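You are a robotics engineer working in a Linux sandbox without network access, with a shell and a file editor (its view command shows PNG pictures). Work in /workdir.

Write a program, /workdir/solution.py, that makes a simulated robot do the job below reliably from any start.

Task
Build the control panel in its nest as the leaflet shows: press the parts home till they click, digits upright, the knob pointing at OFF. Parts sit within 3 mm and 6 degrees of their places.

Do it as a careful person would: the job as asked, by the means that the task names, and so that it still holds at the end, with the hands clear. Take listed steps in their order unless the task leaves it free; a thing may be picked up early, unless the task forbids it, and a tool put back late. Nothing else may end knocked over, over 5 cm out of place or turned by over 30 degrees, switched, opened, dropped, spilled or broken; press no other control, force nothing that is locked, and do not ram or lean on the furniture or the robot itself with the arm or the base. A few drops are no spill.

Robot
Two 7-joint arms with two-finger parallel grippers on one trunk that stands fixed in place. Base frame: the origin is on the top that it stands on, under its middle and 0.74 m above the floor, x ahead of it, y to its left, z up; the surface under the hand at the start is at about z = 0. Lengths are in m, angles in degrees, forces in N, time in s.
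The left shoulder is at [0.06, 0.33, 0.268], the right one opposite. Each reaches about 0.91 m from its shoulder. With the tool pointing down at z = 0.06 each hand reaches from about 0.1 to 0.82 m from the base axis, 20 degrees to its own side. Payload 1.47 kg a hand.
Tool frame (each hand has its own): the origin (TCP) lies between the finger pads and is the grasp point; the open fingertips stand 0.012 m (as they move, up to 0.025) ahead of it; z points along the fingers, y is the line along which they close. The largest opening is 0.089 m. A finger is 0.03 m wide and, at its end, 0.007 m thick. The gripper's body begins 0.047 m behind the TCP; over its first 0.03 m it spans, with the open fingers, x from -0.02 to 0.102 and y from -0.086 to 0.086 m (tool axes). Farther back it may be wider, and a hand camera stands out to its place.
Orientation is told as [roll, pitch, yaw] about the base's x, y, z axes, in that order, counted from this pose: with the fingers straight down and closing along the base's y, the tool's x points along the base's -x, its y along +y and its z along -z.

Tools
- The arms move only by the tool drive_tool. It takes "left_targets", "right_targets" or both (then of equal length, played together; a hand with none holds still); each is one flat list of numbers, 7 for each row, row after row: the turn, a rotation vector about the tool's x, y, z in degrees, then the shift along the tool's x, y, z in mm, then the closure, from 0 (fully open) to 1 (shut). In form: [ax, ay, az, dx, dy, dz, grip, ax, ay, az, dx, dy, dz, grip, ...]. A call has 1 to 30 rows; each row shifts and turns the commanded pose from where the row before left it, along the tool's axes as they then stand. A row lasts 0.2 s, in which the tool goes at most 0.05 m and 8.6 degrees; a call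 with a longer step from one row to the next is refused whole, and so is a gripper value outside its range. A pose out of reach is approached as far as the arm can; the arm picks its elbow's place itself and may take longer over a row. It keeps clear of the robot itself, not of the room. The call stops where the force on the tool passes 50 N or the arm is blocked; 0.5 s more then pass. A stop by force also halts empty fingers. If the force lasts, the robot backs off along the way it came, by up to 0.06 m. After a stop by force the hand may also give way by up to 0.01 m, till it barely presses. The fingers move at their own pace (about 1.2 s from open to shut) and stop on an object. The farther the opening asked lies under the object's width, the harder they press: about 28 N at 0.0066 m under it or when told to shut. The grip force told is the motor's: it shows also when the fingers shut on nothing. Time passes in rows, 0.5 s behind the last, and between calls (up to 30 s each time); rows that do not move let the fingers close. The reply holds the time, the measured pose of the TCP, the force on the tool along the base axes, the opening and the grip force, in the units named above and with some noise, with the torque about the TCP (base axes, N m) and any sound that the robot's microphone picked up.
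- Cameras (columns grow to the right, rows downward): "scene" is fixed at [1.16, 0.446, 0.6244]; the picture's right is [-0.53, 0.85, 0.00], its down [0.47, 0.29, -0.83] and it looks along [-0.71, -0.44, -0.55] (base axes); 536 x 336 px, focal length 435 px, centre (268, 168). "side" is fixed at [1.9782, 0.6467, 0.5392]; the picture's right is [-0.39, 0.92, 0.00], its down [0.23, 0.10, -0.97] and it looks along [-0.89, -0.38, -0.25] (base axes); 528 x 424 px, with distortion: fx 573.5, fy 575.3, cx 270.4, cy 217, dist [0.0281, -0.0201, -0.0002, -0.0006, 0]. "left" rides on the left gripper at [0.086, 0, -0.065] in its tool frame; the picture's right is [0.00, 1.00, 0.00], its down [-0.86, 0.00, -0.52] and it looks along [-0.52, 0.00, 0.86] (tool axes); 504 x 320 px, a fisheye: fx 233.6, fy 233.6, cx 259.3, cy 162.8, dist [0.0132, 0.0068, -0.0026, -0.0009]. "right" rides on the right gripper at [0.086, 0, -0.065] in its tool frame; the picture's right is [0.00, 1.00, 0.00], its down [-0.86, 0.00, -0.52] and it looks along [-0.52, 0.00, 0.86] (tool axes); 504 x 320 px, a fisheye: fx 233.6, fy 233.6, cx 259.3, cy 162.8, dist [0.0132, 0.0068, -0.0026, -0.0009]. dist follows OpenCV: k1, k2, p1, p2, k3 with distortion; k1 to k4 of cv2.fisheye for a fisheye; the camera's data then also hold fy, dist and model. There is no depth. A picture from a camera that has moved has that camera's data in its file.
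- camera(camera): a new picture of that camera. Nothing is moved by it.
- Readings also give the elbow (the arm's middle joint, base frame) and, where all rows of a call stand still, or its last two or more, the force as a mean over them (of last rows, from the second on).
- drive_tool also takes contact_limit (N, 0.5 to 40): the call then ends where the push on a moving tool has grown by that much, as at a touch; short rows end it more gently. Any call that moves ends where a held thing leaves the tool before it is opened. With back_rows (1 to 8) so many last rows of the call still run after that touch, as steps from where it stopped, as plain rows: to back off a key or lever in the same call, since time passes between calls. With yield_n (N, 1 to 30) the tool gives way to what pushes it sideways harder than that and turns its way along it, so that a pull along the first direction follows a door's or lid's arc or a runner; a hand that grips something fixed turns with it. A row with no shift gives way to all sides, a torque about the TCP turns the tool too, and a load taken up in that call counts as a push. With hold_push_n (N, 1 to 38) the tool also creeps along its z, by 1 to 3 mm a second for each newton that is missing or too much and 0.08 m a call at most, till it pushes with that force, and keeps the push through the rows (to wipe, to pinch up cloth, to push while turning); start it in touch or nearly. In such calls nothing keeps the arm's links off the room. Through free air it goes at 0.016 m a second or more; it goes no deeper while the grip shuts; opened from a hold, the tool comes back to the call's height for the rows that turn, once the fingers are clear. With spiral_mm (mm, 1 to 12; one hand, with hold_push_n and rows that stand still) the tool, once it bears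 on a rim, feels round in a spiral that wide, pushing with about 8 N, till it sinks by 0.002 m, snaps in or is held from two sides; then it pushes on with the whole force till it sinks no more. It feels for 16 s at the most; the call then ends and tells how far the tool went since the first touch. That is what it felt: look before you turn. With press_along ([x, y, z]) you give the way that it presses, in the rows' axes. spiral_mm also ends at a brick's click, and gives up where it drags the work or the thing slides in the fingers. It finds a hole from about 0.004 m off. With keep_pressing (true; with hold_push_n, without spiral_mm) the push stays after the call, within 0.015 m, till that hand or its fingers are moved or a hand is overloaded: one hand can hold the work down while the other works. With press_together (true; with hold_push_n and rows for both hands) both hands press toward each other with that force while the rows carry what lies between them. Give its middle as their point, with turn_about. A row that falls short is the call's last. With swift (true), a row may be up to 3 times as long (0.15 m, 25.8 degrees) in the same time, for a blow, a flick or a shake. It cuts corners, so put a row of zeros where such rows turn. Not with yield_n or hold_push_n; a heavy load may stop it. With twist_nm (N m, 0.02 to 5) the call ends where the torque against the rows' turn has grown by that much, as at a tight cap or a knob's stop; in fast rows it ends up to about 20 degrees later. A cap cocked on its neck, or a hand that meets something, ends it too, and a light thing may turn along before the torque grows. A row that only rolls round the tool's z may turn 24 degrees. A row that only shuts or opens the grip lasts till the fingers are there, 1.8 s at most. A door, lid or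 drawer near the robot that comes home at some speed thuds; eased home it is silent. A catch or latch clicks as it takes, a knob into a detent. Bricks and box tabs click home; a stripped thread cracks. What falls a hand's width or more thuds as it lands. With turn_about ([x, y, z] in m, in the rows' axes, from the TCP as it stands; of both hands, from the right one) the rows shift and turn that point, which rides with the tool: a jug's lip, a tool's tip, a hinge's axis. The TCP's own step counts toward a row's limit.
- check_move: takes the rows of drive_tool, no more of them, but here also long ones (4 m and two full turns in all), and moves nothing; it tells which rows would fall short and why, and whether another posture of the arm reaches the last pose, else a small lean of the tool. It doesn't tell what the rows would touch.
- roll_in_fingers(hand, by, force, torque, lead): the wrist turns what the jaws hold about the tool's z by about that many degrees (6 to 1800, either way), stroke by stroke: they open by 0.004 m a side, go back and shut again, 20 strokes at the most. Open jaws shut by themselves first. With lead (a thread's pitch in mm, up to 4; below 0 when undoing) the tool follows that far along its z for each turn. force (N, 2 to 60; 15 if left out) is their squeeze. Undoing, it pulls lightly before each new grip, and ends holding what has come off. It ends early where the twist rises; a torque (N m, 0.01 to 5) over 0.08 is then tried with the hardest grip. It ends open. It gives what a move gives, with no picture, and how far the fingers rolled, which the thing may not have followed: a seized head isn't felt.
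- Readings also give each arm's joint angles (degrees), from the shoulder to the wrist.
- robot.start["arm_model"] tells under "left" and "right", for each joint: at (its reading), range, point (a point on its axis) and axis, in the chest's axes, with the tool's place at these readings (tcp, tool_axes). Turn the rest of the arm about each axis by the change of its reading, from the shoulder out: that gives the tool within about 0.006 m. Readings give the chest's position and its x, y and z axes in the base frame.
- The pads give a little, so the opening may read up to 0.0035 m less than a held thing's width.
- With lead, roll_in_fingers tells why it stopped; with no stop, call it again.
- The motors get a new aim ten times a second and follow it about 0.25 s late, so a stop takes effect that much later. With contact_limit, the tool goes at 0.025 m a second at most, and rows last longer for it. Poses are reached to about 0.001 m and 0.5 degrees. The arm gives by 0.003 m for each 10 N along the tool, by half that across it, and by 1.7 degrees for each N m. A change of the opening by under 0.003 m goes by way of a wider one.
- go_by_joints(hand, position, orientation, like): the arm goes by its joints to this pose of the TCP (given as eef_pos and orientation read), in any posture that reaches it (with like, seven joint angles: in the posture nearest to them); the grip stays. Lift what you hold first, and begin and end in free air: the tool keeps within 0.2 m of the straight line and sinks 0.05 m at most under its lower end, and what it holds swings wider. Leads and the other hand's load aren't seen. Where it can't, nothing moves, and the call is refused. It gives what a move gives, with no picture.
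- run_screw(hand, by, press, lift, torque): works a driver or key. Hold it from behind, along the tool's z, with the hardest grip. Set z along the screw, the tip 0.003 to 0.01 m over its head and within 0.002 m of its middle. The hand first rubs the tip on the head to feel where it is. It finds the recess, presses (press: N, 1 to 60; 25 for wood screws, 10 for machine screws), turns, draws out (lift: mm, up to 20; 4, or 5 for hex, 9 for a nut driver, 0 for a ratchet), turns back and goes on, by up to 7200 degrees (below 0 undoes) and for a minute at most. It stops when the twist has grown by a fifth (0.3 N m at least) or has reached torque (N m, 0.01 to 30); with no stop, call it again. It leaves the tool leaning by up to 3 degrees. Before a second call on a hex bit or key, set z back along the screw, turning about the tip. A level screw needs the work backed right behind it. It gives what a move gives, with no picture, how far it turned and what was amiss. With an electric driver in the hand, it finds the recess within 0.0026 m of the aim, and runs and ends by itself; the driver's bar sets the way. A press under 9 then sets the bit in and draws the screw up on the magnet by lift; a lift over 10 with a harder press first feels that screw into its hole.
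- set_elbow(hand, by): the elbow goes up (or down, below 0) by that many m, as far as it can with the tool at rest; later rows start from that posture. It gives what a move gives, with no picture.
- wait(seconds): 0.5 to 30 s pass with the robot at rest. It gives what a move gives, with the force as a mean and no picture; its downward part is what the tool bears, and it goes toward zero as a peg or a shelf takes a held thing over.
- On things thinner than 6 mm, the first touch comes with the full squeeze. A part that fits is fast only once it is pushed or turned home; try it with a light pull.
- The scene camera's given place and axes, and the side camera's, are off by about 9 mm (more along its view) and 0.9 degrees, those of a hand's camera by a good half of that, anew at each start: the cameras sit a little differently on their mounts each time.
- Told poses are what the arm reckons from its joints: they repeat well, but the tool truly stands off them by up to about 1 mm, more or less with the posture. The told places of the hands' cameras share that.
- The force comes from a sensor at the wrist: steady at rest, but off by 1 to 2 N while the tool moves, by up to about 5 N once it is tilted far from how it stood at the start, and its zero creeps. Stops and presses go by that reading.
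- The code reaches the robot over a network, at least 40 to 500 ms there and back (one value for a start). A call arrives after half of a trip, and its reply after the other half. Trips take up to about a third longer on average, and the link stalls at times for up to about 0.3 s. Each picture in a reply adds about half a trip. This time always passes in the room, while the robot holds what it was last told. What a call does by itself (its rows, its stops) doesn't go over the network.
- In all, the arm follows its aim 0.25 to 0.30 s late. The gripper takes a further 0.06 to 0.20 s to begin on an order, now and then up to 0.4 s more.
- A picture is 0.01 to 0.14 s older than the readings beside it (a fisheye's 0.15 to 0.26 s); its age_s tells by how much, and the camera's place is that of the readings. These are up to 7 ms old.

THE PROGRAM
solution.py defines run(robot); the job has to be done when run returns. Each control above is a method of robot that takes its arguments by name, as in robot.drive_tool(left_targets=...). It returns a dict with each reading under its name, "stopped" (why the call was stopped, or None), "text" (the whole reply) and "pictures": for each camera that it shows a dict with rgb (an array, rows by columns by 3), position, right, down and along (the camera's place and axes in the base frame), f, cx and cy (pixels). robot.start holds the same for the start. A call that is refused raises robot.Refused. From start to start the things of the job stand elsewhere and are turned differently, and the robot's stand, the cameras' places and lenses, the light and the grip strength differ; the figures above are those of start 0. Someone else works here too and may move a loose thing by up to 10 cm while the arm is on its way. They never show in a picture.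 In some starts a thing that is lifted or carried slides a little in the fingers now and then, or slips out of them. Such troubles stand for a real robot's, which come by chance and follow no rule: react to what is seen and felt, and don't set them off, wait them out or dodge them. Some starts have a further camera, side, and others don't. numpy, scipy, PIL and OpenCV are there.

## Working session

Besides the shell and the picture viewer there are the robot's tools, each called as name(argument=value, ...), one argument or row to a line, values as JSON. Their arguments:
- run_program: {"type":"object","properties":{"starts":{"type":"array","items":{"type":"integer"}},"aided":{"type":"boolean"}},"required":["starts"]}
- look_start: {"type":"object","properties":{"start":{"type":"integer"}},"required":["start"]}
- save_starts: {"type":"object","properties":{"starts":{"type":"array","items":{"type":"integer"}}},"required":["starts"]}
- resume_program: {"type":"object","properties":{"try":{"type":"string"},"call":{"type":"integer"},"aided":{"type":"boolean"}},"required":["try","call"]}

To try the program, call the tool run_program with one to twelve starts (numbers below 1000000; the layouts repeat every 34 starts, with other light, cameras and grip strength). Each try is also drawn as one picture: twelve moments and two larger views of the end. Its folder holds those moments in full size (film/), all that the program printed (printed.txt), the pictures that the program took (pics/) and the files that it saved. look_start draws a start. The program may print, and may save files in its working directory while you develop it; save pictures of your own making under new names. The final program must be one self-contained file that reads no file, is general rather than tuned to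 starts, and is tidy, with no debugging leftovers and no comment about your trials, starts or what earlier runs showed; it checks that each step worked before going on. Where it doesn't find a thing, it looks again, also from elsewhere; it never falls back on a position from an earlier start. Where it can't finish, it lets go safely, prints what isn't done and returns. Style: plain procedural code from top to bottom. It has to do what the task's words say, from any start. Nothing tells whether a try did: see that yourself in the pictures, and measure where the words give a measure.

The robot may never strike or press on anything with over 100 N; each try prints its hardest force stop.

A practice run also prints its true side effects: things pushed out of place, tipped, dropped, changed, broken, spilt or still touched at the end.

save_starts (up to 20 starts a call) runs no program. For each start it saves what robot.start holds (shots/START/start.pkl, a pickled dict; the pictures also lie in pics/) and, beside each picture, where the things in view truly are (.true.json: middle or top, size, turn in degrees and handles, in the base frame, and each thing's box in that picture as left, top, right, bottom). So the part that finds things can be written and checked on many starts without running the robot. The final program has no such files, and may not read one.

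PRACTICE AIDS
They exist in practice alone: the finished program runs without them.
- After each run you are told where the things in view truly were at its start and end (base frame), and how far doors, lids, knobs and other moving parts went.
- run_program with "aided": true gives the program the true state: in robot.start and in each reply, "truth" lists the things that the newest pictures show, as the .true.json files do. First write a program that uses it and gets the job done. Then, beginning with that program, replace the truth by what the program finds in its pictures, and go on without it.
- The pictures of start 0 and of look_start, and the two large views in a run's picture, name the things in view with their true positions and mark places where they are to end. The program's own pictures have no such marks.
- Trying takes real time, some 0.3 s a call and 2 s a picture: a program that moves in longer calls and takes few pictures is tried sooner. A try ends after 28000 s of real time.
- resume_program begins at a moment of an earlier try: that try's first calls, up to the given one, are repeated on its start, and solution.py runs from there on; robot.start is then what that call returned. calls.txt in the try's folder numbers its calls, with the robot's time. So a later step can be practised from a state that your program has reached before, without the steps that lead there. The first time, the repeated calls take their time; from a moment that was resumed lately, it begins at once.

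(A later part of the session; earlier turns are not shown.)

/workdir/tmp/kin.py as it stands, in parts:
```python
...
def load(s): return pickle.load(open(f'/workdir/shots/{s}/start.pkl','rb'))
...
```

```bash
cd /workdir; cat src/40_vision.py src/60_moves.py src/xbase.py tmp/lib.py tmp/mk.sh tmp/t.py
```

```text
# ------------------------------------------------------------------ seeing with the hand cameras

def told_pose(picture):
    axes = np.array([picture["right"], picture["down"], picture["along"]]).T
    return pose_of(1000 * np.array(picture["position"]), Rotation.from_matrix(axes).as_matrix())


def view_of(hand, picture, tool, opening):
    """A picture with its camera's data and its field of edge directions (doubled angles, as complex numbers)."""
    rgb = picture["rgb"].astype(np.float32)
    soft = cv2.GaussianBlur(np.sqrt(rgb + 10), None, 0.8)
    slope = cv2.Sobel(soft, -1, 1, 0) + 1j * cv2.Sobel(soft, -1, 0, 1)
    power = (np.abs(slope) ** 2).sum(-1)
    field = (slope ** 2).sum(-1) / (power + 3 + 4 * np.median(power))
    return SimpleNamespace(hand=hand, lens=picture, tool=tool, rgb=rgb, field=field, opening=opening)


def eye_of(view):
    return pose_of(job.offset[view.hand]) @ view.tool @ job.mount[view.hand]


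def fisheye(view, angle):
    return np.polyval([*view.lens["dist"][::-1], 1], angle ** 2)


def project(view, points):
    seen = local(eye_of(view), points)
    angle = np.minimum(np.arctan2(np.hypot(seen[..., 0], seen[..., 1]), seen[..., 2]), 1.4)
    radius = view.lens["f"] * angle * fisheye(view, angle)
    return unit(seen[..., :2]) * radius[..., None] + (view.lens["cx"], view.lens["cy"])


def rays(view, pixels):
    """Directions in the camera's frame."""
    off = (pixels - (view.lens["cx"], view.lens["cy"])) / view.lens["f"]
    radius = norm(off, axis=-1, keepdims=True)
    angle = radius / fisheye(view, radius / fisheye(view, radius / fisheye(view, radius)))
    return np.concatenate([unit(off) * np.sin(angle), np.cos(angle)], -1)


def in_picture(view, pixels):
    return (np.all((pixels > 5) & (pixels < np.array(view.rgb.shape[1::-1]) - 6), -1)
            & (norm(pixels - (view.lens["cx"], view.lens["cy"]), axis=-1) < view.lens["f"]))


def sample(image, pixels):
    values = cv2.remap(image, pixels.reshape(len(pixels), -1, 2).astype(np.float32), None, cv2.INTER_CUBIC)
    return values.reshape(pixels.shape[:-1] + image.shape[2:])


def in_sight(view, points, others=()):
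    """Which points the view shows, hidden neither by the fingers nor by the other things."""
    eye, seen = eye_of(view)[:3, 3], in_picture(view, project(view, points))
    blinds = [(pose_of(job.offset[view.hand]) @ view.tool, gripper_solids(view.opening)[:9], 1.0)]
    for pose, solids, grow in blinds + [(other.pose, KINDS[other.name].solids, -0.1) for other in others]:
        seen[seen] = ~hidden_by(solids, local(pose, eye), local(pose, points[seen]), grow)
    return seen


def edges_seen(view, name, pose, others):
    """A thing's edge points in sight, their pixels, normals there, and pixels per mm of a shift."""
    kind, eye = KINDS[name], local(pose, eye_of(view)[:3, 3])
    flanks = flanks_of(kind.solids, eye)
    points = np.vstack([kind.edges[0], flanks])
    directions = np.vstack([kind.edges[1], np.tile((0, 0, 1), (len(flanks), 1))])
    seen = ~hidden_by(kind.solids, eye, points, -0.15)
    seen[seen] = in_sight(view, carry(pose, points[seen]), others)
    points, directions = carry(pose, points[seen]), directions[seen] @ pose[:3, :3].T
    pixels = project(view, points)
    rates = 10 * (project(view, points[:, None] + 0.1 * np.eye(3)) - pixels[:, None])
    normals = unit(np.einsum("ni,nij->nj", directions, rates))[:, ::-1] * (1, -1)
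    return points, pixels, normals, rates


def edge_errors(view, name, pose, others, reach):
    """Edge points, their pixels per mm across the edge, how far off the picture's edge is, and a weight."""
    points, pixels, normals, rates = edges_seen(view, name, pose, others)
    if not len(points):
        return points, points, np.zeros(0), np.zeros(0)
    steps = np.arange(-reach - 1, reach + 1.1, 0.5)
    across = pixels[:, None] + normals[:, None] * steps[:, None]
    profile = sum(sample(view.rgb, across + k * normals[:, None, ::-1] * (1, -1)) for k in (-1, 0, 1)) / 3
    slope = norm(profile[:, 2:] - profile[:, :-2], axis=-1)
    before, here, after = slope[:, :-2], slope[:, 1:-1], slope[:, 2:]
    merit = ((here >= after) & (here > before) & (here > 4)) * np.sqrt(here) * np.exp(-1.4 * (steps[2:-2] / reach) ** 2)
    best = np.arange(len(points)), merit.argmax(1)
    error = steps[2:-2][best[1]] + np.clip(
        0.25 * (before - after)[best] / np.minimum((before + after - 2 * here)[best], -1e-6), -0.5, 0.5)
    weight = (merit[best] > 0) * np.minimum(here[best] / 25, 1) / (1 + (error / (0.3 * reach)) ** 2)
    return points, np.einsum("nij,nj->ni", rates, normals), error, weight


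FLAT = (20, 20, 0.001, 0.001, 0.001, 30)
FREE = (20, 20, 20, 30, 30, 30)


def fitted(name, pose, views, others=(), slack=FLAT, axes=np.eye(4), reaches=(3, 2, 1.5, 1.5)):
    """The pose that lays a thing's edges on those of the pictures.

    Slack tells how far the given pose may be off, along and round the given axes.
    """
    both = np.kron(np.eye(2), axes[:3, :3])
    stiffness = both @ np.diag(1 / np.r_[slack[:3], np.radians(slack[3:])] ** 2) @ both.T
    if not KINDS[name].period:
        stiffness[3:, 3:] += 1e4 * np.outer(pose[:3, 2], pose[:3, 2])
    given = pose
    for reach in reaches:
        matrix, pull = stiffness.copy(), stiffness @ difference(pose, given)
        for view in views:
            points, rates, error, weight = edge_errors(view, name, pose, others, reach)
            rows = np.c_[rates, np.cross(points - pose[:3, 3], rates)]
            matrix += rows.T @ (rows * weight[:, None])
            pull += rows.T @ (weight * error)
        pose = nudged(pose, np.linalg.solve(matrix, pull))
    return pose


def calibrate_roughly(hand, views):
    """Finds how the camera sits on its mount from features that two of its views share."""
    sift, found = cv2.SIFT_create(contrastThreshold=0.02, enable_precise_upscale=True), []
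    for view in views:
        spots, looks = sift.detectAndCompute(cv2.cvtColor(view.lens["rgb"], cv2.COLOR_RGB2GRAY), None)
        directions = rays(view, cv2.KeyPoint_convert(spots))
        clear = in_sight(view, carry(eye_of(view), 300 * directions))
        found.append((eye_of(view), directions[clear], looks[clear]))
    pairs = []
    for (pose_a, rays_a, looks_a), (pose_b, rays_b, looks_b) in combinations(found, 2):
        pairs += [(pose_a, pose_b, rays_a[best.queryIdx], rays_b[best.trainIdx])
                  for best, second in cv2.BFMatcher().knnMatch(looks_a, looks_b, k=2)
                  if best.distance < 0.7 * second.distance and norm(rays_a[best.queryIdx] - rays_b[best.trainIdx]) > 0.02]
    poses_a, poses_b, rays_a, rays_b = map(np.array, zip(*pairs))

    def misses(step):
        a, b = poses_a @ nudged(np.eye(4), step), poses_b @ nudged(np.eye(4), step)
        along_a, along_b = np.einsum("nij,nj->ni", a[:, :3, :3], rays_a), np.einsum("nij,nj->ni", b[:, :3, :3], rays_b)
        base = unit(b[:, :3, 3] - a[:, :3, 3])
        planes = np.c_[np.cross(base, along_a), np.cross(base, along_b)]
        return np.r_[views[0].lens["f"] * (planes[:, :3] * along_b).sum(1) / norm(planes, axis=1), step[:3] / 30]

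    step = np.zeros(6)
    for scale in (3, 1, 0.3):
        step = least_squares(misses, step, loss="arctan", f_scale=2 * scale, x_scale=[200] * 3 + [1] * 3).x
    job.mount[hand] = job.mount[hand] @ nudged(np.eye(4), step)


def calibrate_finely(views, things):
    """Fits the cameras' mounts, the arms' small offsets and the given things to all views at once."""
    for reach in (3, 2, 1.5, 1.5, 1.5):
        stiffness = np.r_[np.tile([1] * 6 + [100] * 3, 2), np.ravel([
            [1, 1, 1e9, 1e12, 1e12, 1] if thing.name == "nest" else [1] * 6 for thing in things])]
        matrix, pull = np.diag(stiffness), np.zeros(len(stiffness))
        first = {"left": 0, "right": 9}
        for hand, at in first.items():
            pull[at + 6:at + 9] = -100 * job.offset[hand]
        for (index, thing), view in product(enumerate(things), views):
            others = [other for other in things if other is not thing]
            points, rates, error, weight = edge_errors(view, thing.name, thing.pose, others, reach)
            eye, rows, at = eye_of(view), np.zeros((len(points), len(pull))), first[view.hand]
            rows[:, at:at + 9] = -np.c_[rates @ eye[:3, :3], np.cross(points - eye[:3, 3], rates) @ eye[:3, :3], rates]
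            rows[:, 18 + 6 * index:24 + 6 * index] = np.c_[rates, np.cross(points - thing.pose[:3, 3], rates)]
            matrix += rows.T @ (rows * weight[:, None])
            pull += rows.T @ (weight * error)
        step = np.linalg.solve(matrix, pull)
        for hand, at in first.items():
            job.mount[hand] = job.mount[hand] @ nudged(np.eye(4), step[at:at + 6])
            job.offset[hand] = job.offset[hand] + step[at + 6:at + 9]
        for thing, change in zip(things, step[18:].reshape(-1, 6)):
            thing.pose = nudged(thing.pose, change)


# ------------------------------------------------------------------ moving

def note(reply):
    job.read.update(reply)
    return reply


def told_tool(hand):
    return pose_of(1000 * np.array(job.read[hand + "_eef_pos"]), turn("xyz", job.read[hand + "_orientation"]) @ DOWN)


def tool_pose(hand):
    return pose_of(job.offset[hand]) @ told_tool(hand)


def joints_of(hand):
    return np.array(job.read[hand + "_joint angles"])


def opening_of(hand):
    return 1000 * job.read[hand + "_width"]


def drive(hand, goal, opening=None, pace=25.0, rest=0, **options):
    """Moves the tool in a straight line, at most pace mm a row, and then rests for so many rows."""
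    if opening is not None:
        job.closure[hand] = float(np.clip(1 - opening / WIDEST, 0, 1))
    start = tool_pose(hand)
    way = difference(start, goal)
    count = int(max(norm(way[:3]) / pace, np.degrees(norm(way[3:])) / 8)) + 1
    poses = [nudged(start, way * min(index / count, 1)) for index in range(count + rest + 1)]
    rows = []
    for here, there in zip(poses, poses[1:]):
        step = difference(np.eye(4), inv(here) @ there)
        rows += np.r_[np.degrees(step[3:]), step[:3], job.closure[hand]].round(4).tolist()
    return note(job.robot.drive_tool(**{hand + "_targets": rows}, **options))


def swing(hand, joints):
    """Goes to a posture by the joints."""
    goal = link_poses(hand, joints)[0, -1]
    angles = Rotation.from_matrix((goal @ DOWN)[:3, :3]).as_euler("xyz", degrees=True)
    position = (goal[:3, 3] - job.offset[hand]) / 1000
    return note(job.robot.go_by_joints(hand=hand, position=position.tolist(), orientation=angles.tolist(),
                                       like=joints.tolist()))


def look(hand):
    note(job.robot.wait(seconds=0.5))
    return view_of(hand, job.robot.camera(camera=hand)["pictures"][hand], told_tool(hand), opening_of(hand))


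import pickle,time,os
np.set_printoptions(suppress=True,linewidth=200,precision=2)
PICS=[]
NAMES={'panel housing':'housing','circuit board':'board','light ring':'ring','relay':'relay','display module':'display','buzzer':'buzzer','fascia':'fascia','red power button':'red button','grey option button':'grey button','green start button':'green button','display window':'window'}
def truethings(L):
    out=[]
    for t in L:
        n=NAMES.get(t['name'],'knob' if 'knob' in t['name'] else None)
        if n: out.append(SimpleNamespace(name=n,pose=pose_of(1000*np.array(t['centre']))@turn('z',t['yaw'])@pose_of(-KINDS[n].middle)))
    return out
def pp(T): return f"{T[:3,3].round(2)} yaw {yaw_of(T):.2f} tilt {tilt_of(T):.2f}"
def dd(a,b): d=difference(a,b); return np.r_[d[:3],np.degrees(d[3:])].round(2)
def extra(r): return [l for l in r['text'].split('\n') if not l.startswith(('left_','right_','time','chest','right joints','left joints','stopped'))]
def tell(tag,h,r):
    print(tag,round(r['time'],1),tool_pose(h)[:3,3].round(1),'w',round(opening_of(h),1),'F',r[h+'_wrist_force'],'M',r[h+'_wrist_torque'],(r["stopped"] or "")[11:18]+(r["stopped"] or "")[30:50],extra(r))
def snap(c,tag=''):
    v=look(c); p=dict(v.lens); p['tag']=tag; p['cam']=c
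    p['S']={k:x for k,x in job.read.items() if k!='pictures'}
    PICS.append(p); return v
def aim(pt,dist,yaw,pitch=0):
    R=turn('z',yaw)@turn('y',pitch)@DOWN
    return pose_of(np.array(pt)-carry(R@CAMERA,(0,0,dist)),R)
def at(x,y,z,yaw,pitch=0): return shift(x,y,z)@turn('z',yaw)@turn('y',pitch)@DOWN
def goj(h,T):
    Q=postures(h,T)
    if not len(Q): print('no posture',T[:3,3]); return False
    r=swing(h,Q[0])
    if r['stopped']: tell('goj',h,r)
    return True
def see(h,T,tag=''):
    if goj(h,T): return snap(h,tag)
def begin(robot):
    job.robot=robot; job.read=dict(robot.start)
    job.mount={h:inv(told_tool(h))@told_pose(robot.start['pictures'][h]) for h in SIDE}; job.offset={h:np.zeros(3) for h in SIDE}; job.closure={h:0. for h in SIDE}
def dump():
    pickle.dump(PICS,open('pics.pkl','wb'))
    pickle.dump({k:v for k,v in vars(job).items() if k not in('robot','read')},open('job.pkl','wb'))
def restore(robot,blob):
    import base64
    vars(job).update(pickle.loads(base64.b64decode(blob))); job.robot=robot; job.read=dict(robot.start); note(robot.wait(seconds=0.5))
def named(n,i=0): return [t for t in job.things if t.name==n][i]
def others(t): return [o for o in job.things if o is not t]
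def grasp(x,y,tipz,yaw,w): return at(x,y,tipz+finger_tip(w),yaw)
def exact(h,T,**k):
    for i in range(3):
        r=drive(h,T,rest=2,**k); d=dd(T,tool_pose(h))
        if norm(d[:2])<0.2: break
    print('   exact',i,d)
def pick(h,t,G,w,extra_open=14,slack=FLAT,squeeze=8,up=45):
    goj(h,shift(z=90)@t.pose@G@turn('z',0)); drive(h,tool_pose(h),opening=min(w+extra_open,88.8))
    V=[snap(h,'pick '+t.name)]; drive(h,shift(z=35)@t.pose@G); V.append(snap(h,'pick '+t.name))
    P=fitted(t.name,t.pose,V,others(t),slack,reaches=(5,4,3,2,1.5,1.5)); print('PICK',t.name,dd(t.pose,P),pp(P)); t.pose=P
    exact(h,shift(z=25)@P@G)
    r=drive(h,P@G,pace=5,contact_limit=6)
    if r['stopped']: tell('down',h,r)
    tell('shut',h,drive(h,tool_pose(h),opening=max(w-squeeze,0),rest=3))
    t.held=inv(tool_pose(h))@P
    drive(h,shift(z=up)@tool_pose(h),pace=10)
    v=snap(h,'held '+t.name); inhand(h,t,v)
    drive(h,shift(z=60)@tool_pose(h))
def inhand(h,t,v):
    T=tool_pose(h); P=fitted(t.name,T@t.held,[v],(),(1,1,0.3,0.2,5,3),T); print('   inhand',t.name,dd(t.held,inv(T)@P),(inv(T)@P)[:3,3]); t.held=inv(T)@P; t.pose=P
def hover(h,t,base,rel,gap):
    goal=lambda: base.pose@rel@inv(t.held)
    goj(h,shift(z=90)@goal()); drive(h,shift(z=gap+12)@goal())
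    v=snap(h,'put '+t.name); inhand(h,t,v)
    P=fitted(base.name,base.pose,[v],[t],(5,5,0.3,0.1,0.1,3)); print('   base',base.name,dd(base.pose,P)); base.pose=P
    exact(h,shift(z=gap)@goal()); job.goal=goal(); t.pose=base.pose@rel
def rep(tag,h,r): print(tag,'off',dd(job.goal,tool_pose(h)),'w',round(opening_of(h),1),'F',r[h+'_wrist_force'],(r["stopped"] or "")[11:18]+(r["stopped"] or "")[30:50],extra(r))
def touch(h,deep=10,f=4): rep('touch',h,drive(h,shift(z=-deep)@job.goal,pace=2,contact_limit=f))
def push(h,f,n=10,**k): rep(f'push{f}',h,drive(h,tool_pose(h),rest=n,hold_push_n=f,**k))
def release(h,w,t=None):
    tell('open',h,drive(h,tool_pose(h),opening=w,rest=2)); drive(h,shift(z=60)@tool_pose(h),pace=15); V=[snap(h,'after')]
    drive(h,shift(z=40)@tool_pose(h)@shift(-70,0,0)); V.append(snap(h,'after'))
    if t: P=fitted(t.name,t.pose,V,(),FREE,reaches=(5,4,3,2,1.5,1.5)); print('SEATED',t.name,dd(t.pose,P),pp(inv(named('nest').pose)@P)); t.pose=P
def park(h): goj(h,at(260,330*SIDE[h],450,180))
def tip(h,P,yaw,F):
    T=at(*P[:2],P[2]+25+10,yaw); goj(h,shift(z=70)@T); drive(h,T,opening=0,pace=10); job.goal=shift(z=-10)@T; touch(h)
    for f in F: push(h,f,10)
    drive(h,shift(z=80)@T)
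def tr(*N): print('      T',[(t['name'][:6],[round(1000*c) for c in t['centre']],t['yaw'],t['tilt'],t['foot_top_z']) for t in job.robot.camera(camera='scene')['truth'] if any(n in t['name'] for n in N) and t['centre'][2]>0.02])
import sys,glob,pickle,time,os
sys.path.insert(0,'/workdir/tmp')
for f in sorted(glob.glob('/workdir/src/[0-9]*.py')): exec(compile(open(f).read(),f,'exec'))
from show import mont
import truth as TR
np.set_printoptions(suppress=True,linewidth=200,precision=2)
NAMES={'panel housing':'housing','circuit board':'board','light ring':'ring','relay':'relay','display module':'display','buzzer':'buzzer','fascia':'fascia','red power button':'red button','grey option button':'grey button','green start button':'green button','display window':'window'}
def truethings(L):
    out=[]
    for t in L:
        n=NAMES.get(t['name'],'knob' if 'knob' in t['name'] else None)
        if n: out.append(SimpleNamespace(name=n,pose=pose_of(1000*np.array(t['centre']))@turn('z',t['yaw'])@pose_of(-KINDS[n].middle),tilt=t['tilt'],c=1000*np.array(t['centre'])))
    return out
def reset():
    job.mount={h:CAMERA for h in SIDE}; job.offset={h:np.zeros(3) for h in SIDE}
def views_of(d):
    V=[]
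    for p in pickle.load(open(d+'/pics.pkl','rb')):
        job.read=p['S']; v=view_of(p['cam'],p,told_tool(p['cam']),1000*p['S'][p['cam']+'_width']); v.tag=p['tag']; V.append(v)
    return V
def draw(things,v,sc=3,crop=None,gamma=0.8):
    im=cv2.resize((255*(v.rgb/255)**gamma).astype('u1'),None,fx=sc,fy=sc,interpolation=cv2.INTER_CUBIC)
    for t in things:
        for u in edges_seen(v,t.name,t.pose,[o for o in things if o is not t])[1]:
            x,y=np.round((u+0.5)*sc-0.5).astype(int); im[y:y+1+(sc>2),x:x+1+(sc>2)]=(255,0,255)
    if crop: im=im[int(crop[1]*sc):int(crop[3]*sc),int(crop[0]*sc):int(crop[2]*sc)]
    return im
def pp(T): return f"{T[:3,3].round(2)} yaw {yaw_of(T):.2f} tilt {tilt_of(T):.2f}"
def dd(a,b): d=difference(a,b); return np.r_[d[:3],np.degrees(d[3:])].round(2)
#!/bin/bash
# usage: mk.sh exp.py [run dir with job.pkl]
cat src/[0-6]*.py src/xbase.py $1 > solution.py
if [ -n "$2" ]; then echo "BLOB='$(base64 -w0 $2/job.pkl)'" >> solution.py; fi
python -c "import solution"
exec(open('tmp/lib.py').read())
def tones_of(rgb):
    red, green, blue = np.log(cv2.GaussianBlur(rgb, None, 0.7) + 12).transpose(2, 0, 1)
    tone = np.dstack([green, red - green, blue - green])
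    small, table = tone[2::4, 2::4], np.float32([5.1, 0.08, -0.2])
    for spread in (3, 2, 1.5, 1, 1, 1):
        weight = np.exp(-(((small - table) / np.float32([0.4, 0.03*spread, 0.03*spread])) ** 2).sum(-1, keepdims=True))
        table = (weight * small).sum((0, 1)) / weight.sum()
    near = (cv2.GaussianBlur(weight * small, None, 5) + 0.02 * table) / (cv2.GaussianBlur(weight, None, 5)[..., None] + 0.02)
    return tone - cv2.resize(near, tone.shape[1::-1]),table
import collections
C=collections.defaultdict(list); ims=[]
for d,s in (('runs/008_start11',11),('runs/004_start14',14),('runs/005_start20',20),('runs/006_start0',0),('runs/007_start26',26),('runs/007_start21',21)):
    reset(); V=[v for v in views_of(d) if v.tag not in('fing','other')]
    for h in {v.hand for v in V}: calibrate_roughly(h,[v for v in V if v.hand==h][:12]); print(h,dd(CAMERA,job.mount[h]))
    T=[t for t in truethings(TR.things(s))]
    for i,v in enumerate(V):
        tone,tb=tones_of(v.rgb)
        if i in(3,len(V)-3): ims.append(np.clip(128+np.dstack([tone[...,0]*90+tone[...,1]*500,tone[...,0]*90,tone[...,0]*90+tone[...,2]*500]),0,255).astype('u1'))
        for t in T:
            if t.tilt or (s==14 and t.name=='display'): continue
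            K=KINDS[t.name]; H=K.size[2]
            pts={'top':{'ring':(16,0,26),'window':(0,11.5,11),'fascia':(0,5,15),'board':(0,-2,3),'housing':(0,0,15),'display':(14,3,20)}.get(t.name,(0,0,H))}
            e=local(t.pose,eye_of(v)[:3,3])
            if K.size[0]<100 and norm(e[:2])>0.7*e[2]: pts['side']=np.r_[unit(e[:2])*K.size[1]/2,H*0.6]
            for k,p in pts.items():
                P=carry(t.pose,[p])
                if norm(e)<330 and in_sight(v,P,[o for o in T if o is not t])[0]: C[t.name,k].append(sample(tone,project(v,P))[0])
for k,c in sorted(C.items()): print(k,len(c),*np.percentile(c,[10,50,90],axis=0).T)
mont(ims,4,'tmp/a.jpg',0.9)
```

View /workdir/start0/pics/000_scene.png

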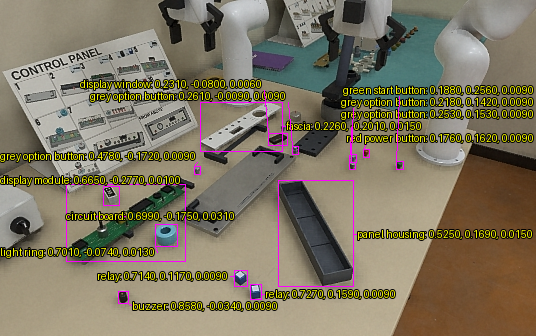

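View /workdir/tmp/o0.jpg

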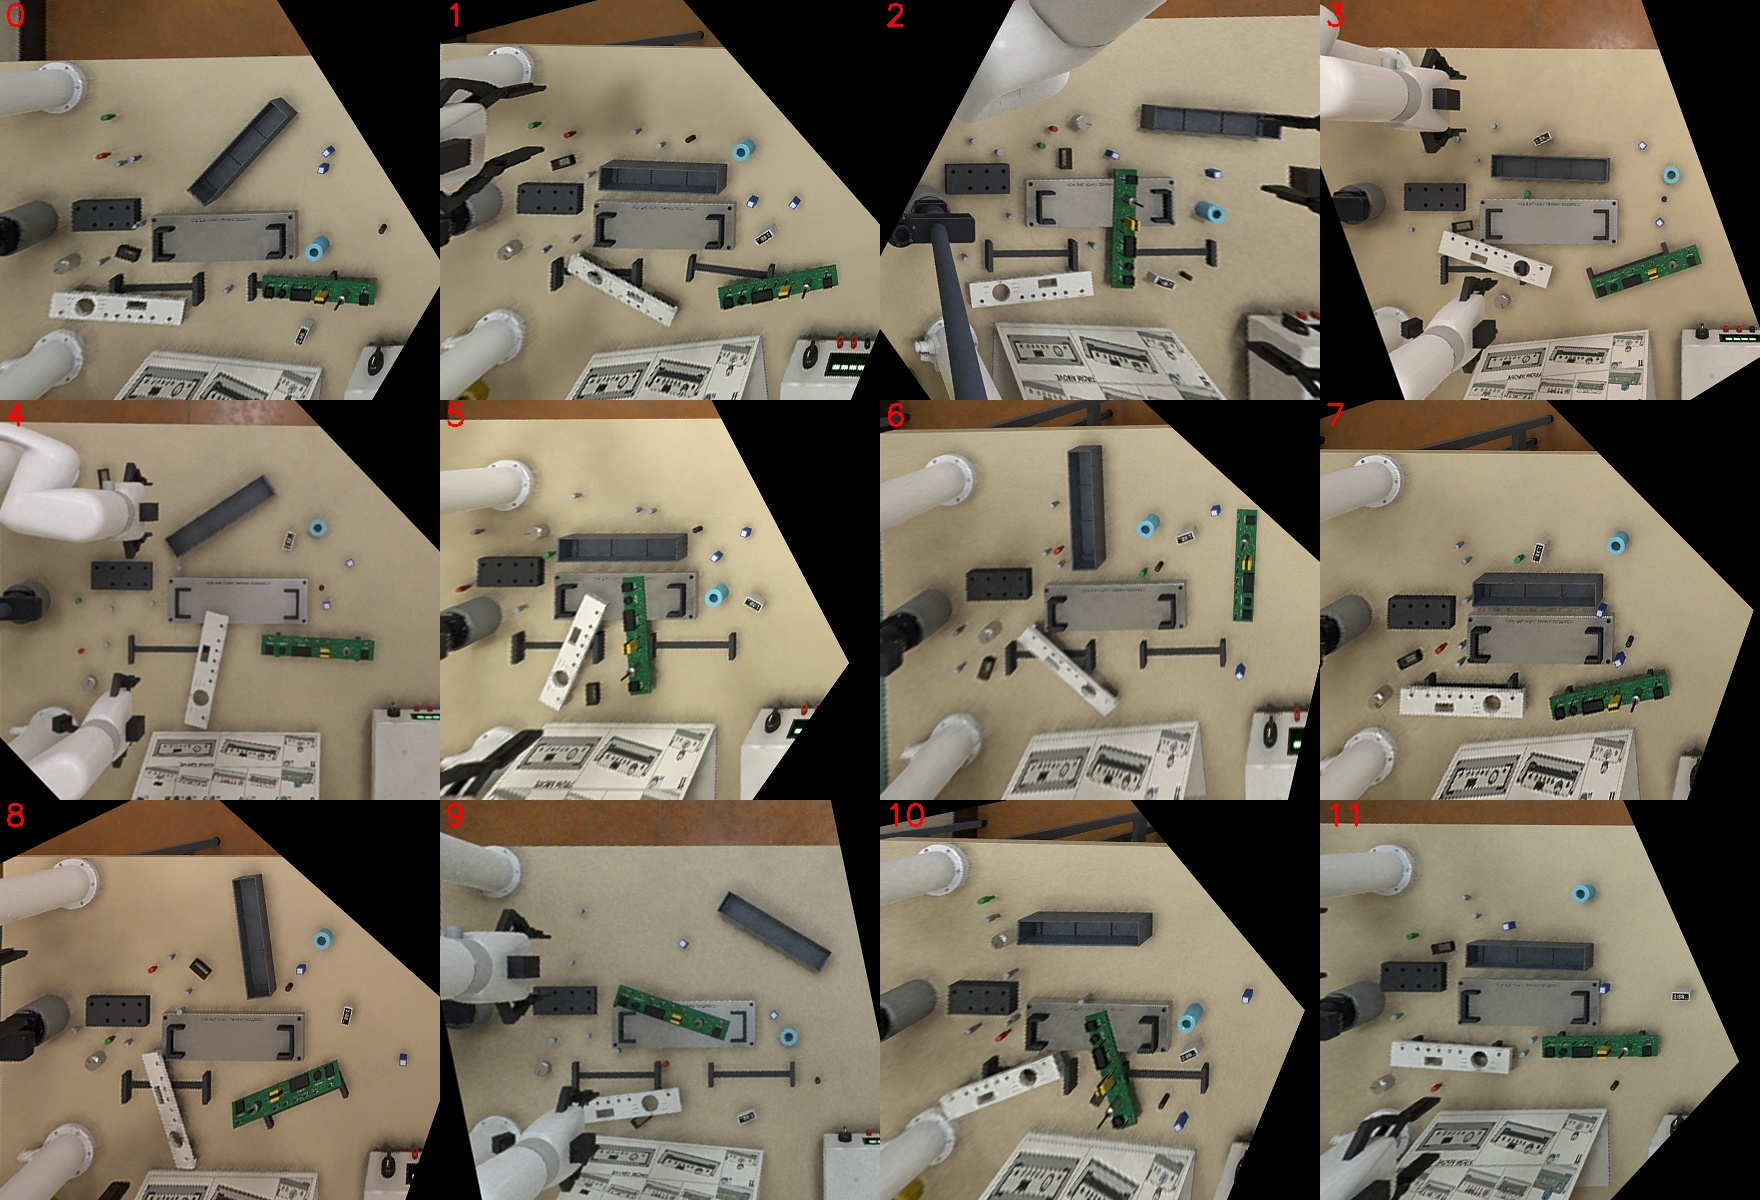

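```bash
cd /workdir; cat tmp/truth.py tmp/show.py tmp/vw.py tmp/ortho.py; ls shots/0 shots/0/pics; python -c "
import json;d=json.load(open('shots/0/pics/000_scene.true.json'));print(type(d)); print(json.dumps(d)[:1500])"
```

```text
import json,glob,collections
def things(s):
    out=[]
    for f in glob.glob(f'/workdir/shots/{s}/pics/*.true.json'):
        for t in json.load(open(f))['things']:
            if not any(o['name']==t['name'] and o.get('centre')==t.get('centre') for o in out): out.append(t)
    return out
if __name__=='__main__':
    by=collections.defaultdict(list)
    for s in range(34):
        for t in things(s): by[t['name']].append((s,t))
    for n,l in by.items():
        import numpy as np
        c=np.array([t['centre'] for s,t in l])
        print(n,len(l),set(tuple(t['size']) for s,t in l),'x',c[:,0].min(),c[:,0].max(),'y',c[:,1].min(),c[:,1].max(),'z',sorted(collections.Counter(c[:,2].tolist()).items()))
        print('   tilt',sorted(collections.Counter(t['tilt'] for s,t in l).items()), set(k for s,t in l for k in t))
import pickle, cv2, numpy as np, sys
def mont(ims,cols,out,scale=1.0):
    ims=[cv2.resize(i,None,fx=scale,fy=scale,interpolation=cv2.INTER_CUBIC) for i in ims]
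    H=max(i.shape[0] for i in ims);W=max(i.shape[1] for i in ims)
    ims=[np.pad(i,((0,H-i.shape[0]),(0,W-i.shape[1]),(0,0))) for i in ims]
    while len(ims)%cols: ims.append(ims[0]*0)
    cv2.imwrite(out,np.vstack([np.hstack(ims[i:i+cols]) for i in range(0,len(ims),cols)])[:,:,::-1],[cv2.IMWRITE_JPEG_QUALITY,92])
exec(open('tmp/lib.py').read())
d=sys.argv[1]; V=views_of(d); print([(i,v.tag) for i,v in enumerate(V)])
I=[int(a) for a in sys.argv[2:]] or range(len(V))
mont([(255*(V[i].rgb/255)**0.75).astype('u1') for i in I],3 if len(I)<10 else 4,'tmp/a.jpg',1 if len(I)<10 else 0.8)
import pickle, cv2, numpy as np, sys
sys.path.insert(0,'tmp')
from truth import things
def project(p,P):
    d=P-p['position']; x=d@p['right']; y=d@p['down']; z=d@p['along']
    a=x/z;b=y/z
    if p.get('model')=='radial':
        k1,k2,p1,p2,k3=p['dist']; r2=a*a+b*b; s=1+k1*r2+k2*r2*r2
        a,b=a*s,b*s
    return p['cx']+p['f']*a,p['cy']+p.get('fy',p['f'])*b
ims=[]
res=0.0025
X,Y=np.meshgrid(np.arange(-0.1,1.0,res),np.arange(0.52,-0.48,-res))
for s in range(34):
    d=pickle.load(open(f'shots/{s}/start.pkl','rb'))
    p=d['pictures']['scene']
    u,v=project(p,np.dstack([X,Y,0*X+0.005]))
    im=cv2.remap(p['rgb'][:,:,::-1],u.astype('f4'),v.astype('f4'),cv2.INTER_CUBIC)
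    cv2.putText(im,str(s),(5,25),0,1,(0,0,255),2)
    ims.append(im)
    print(s,list(d['pictures']),p['position'],p['rgb'].shape,p['f'],p.get('model'),d['pictures']['left']['rgb'].shape,d['pictures']['left']['f'],d['pictures']['left'].get('model'),d['left_eef_pos'],d['left_orientation'],d['right_eef_pos'],d['right_orientation'])
ims+= [ims[0]*0]*2
for k in range(3):
    cv2.imwrite(f'tmp/o{k}.jpg',np.vstack([np.hstack(ims[k*12+i:k*12+i+4]) for i in (0,4,8)]))
shots/0:
pics
start.pkl

shots/0/pics:
000_left.json
000_left.png
000_left.true.json
000_right.json
000_right.png
000_right.true.json
000_scene.json
000_scene.png
000_scene.true.json
000_side.json
000_side.png
000_side.true.json
<class 'dict'>
{"time_s": 0.0, "things": [{"name": "panel housing", "centre": [0.525, 0.169, 0.015], "size": [0.29, 0.058, 0.03], "yaw": 46.0, "tilt": 0, "foot_top_z": [0.0, 0.03], "box": [278, 180, 353, 286]}, {"name": "circuit board", "centre": [0.699, -0.175, 0.031], "size": [0.283, 0.051, 0.041], "yaw": 177.0, "tilt": 3, "foot_top_z": [0.004, 0.058], "box": [66, 184, 185, 261]}, {"name": "light ring", "centre": [0.701, -0.074, 0.013], "size": [0.042, 0.042, 0.026], "yaw": -120.0, "tilt": 0, "foot_top_z": [0.0, 0.026], "box": [155, 224, 177, 246]}, {"name": "relay", "centre": [0.727, 0.159, 0.009], "size": [0.016, 0.018, 0.017], "yaw": -49.0, "tilt": 0, "foot_top_z": [0.0, 0.017], "box": [250, 284, 261, 299]}, {"name": "relay", "centre": [0.714, 0.117, 0.009], "size": [0.016, 0.018, 0.017], "yaw": -13.0, "tilt": 0, "foot_top_z": [0.0, 0.017], "box": [234, 270, 247, 286]}, {"name": "display module", "centre": [0.665, -0.277, 0.01], "size": [0.044, 0.02, 0.02], "yaw": 65.0, "tilt": 0, "foot_top_z": [0.0, 0.02], "box": [103, 186, 119, 205]}, {"name": "buzzer", "centre": [0.858, -0.034, 0.009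], "size": [0.014, 0.014, 0.017], "yaw": 8.0, "tilt": 0, "foot_top_z": [0.0, 0.017], "box": [118, 291, 128, 303]}, {"name": "fascia", "centre": [0.226, -0.201, 0.015], "size": [0.29, 0.058, 0.012], "yaw": -9.0, "tilt": 4, "foot_top_z": [0.0, 0.03], "box": [200, 102, 282, 151]}, {"name": "red power button", "centre": [0.176, 0.162, 0.009], "size": [0.014, 0.014, 0.018], "yaw": 9.0, "tilt": 0, "foot_top_z"
```

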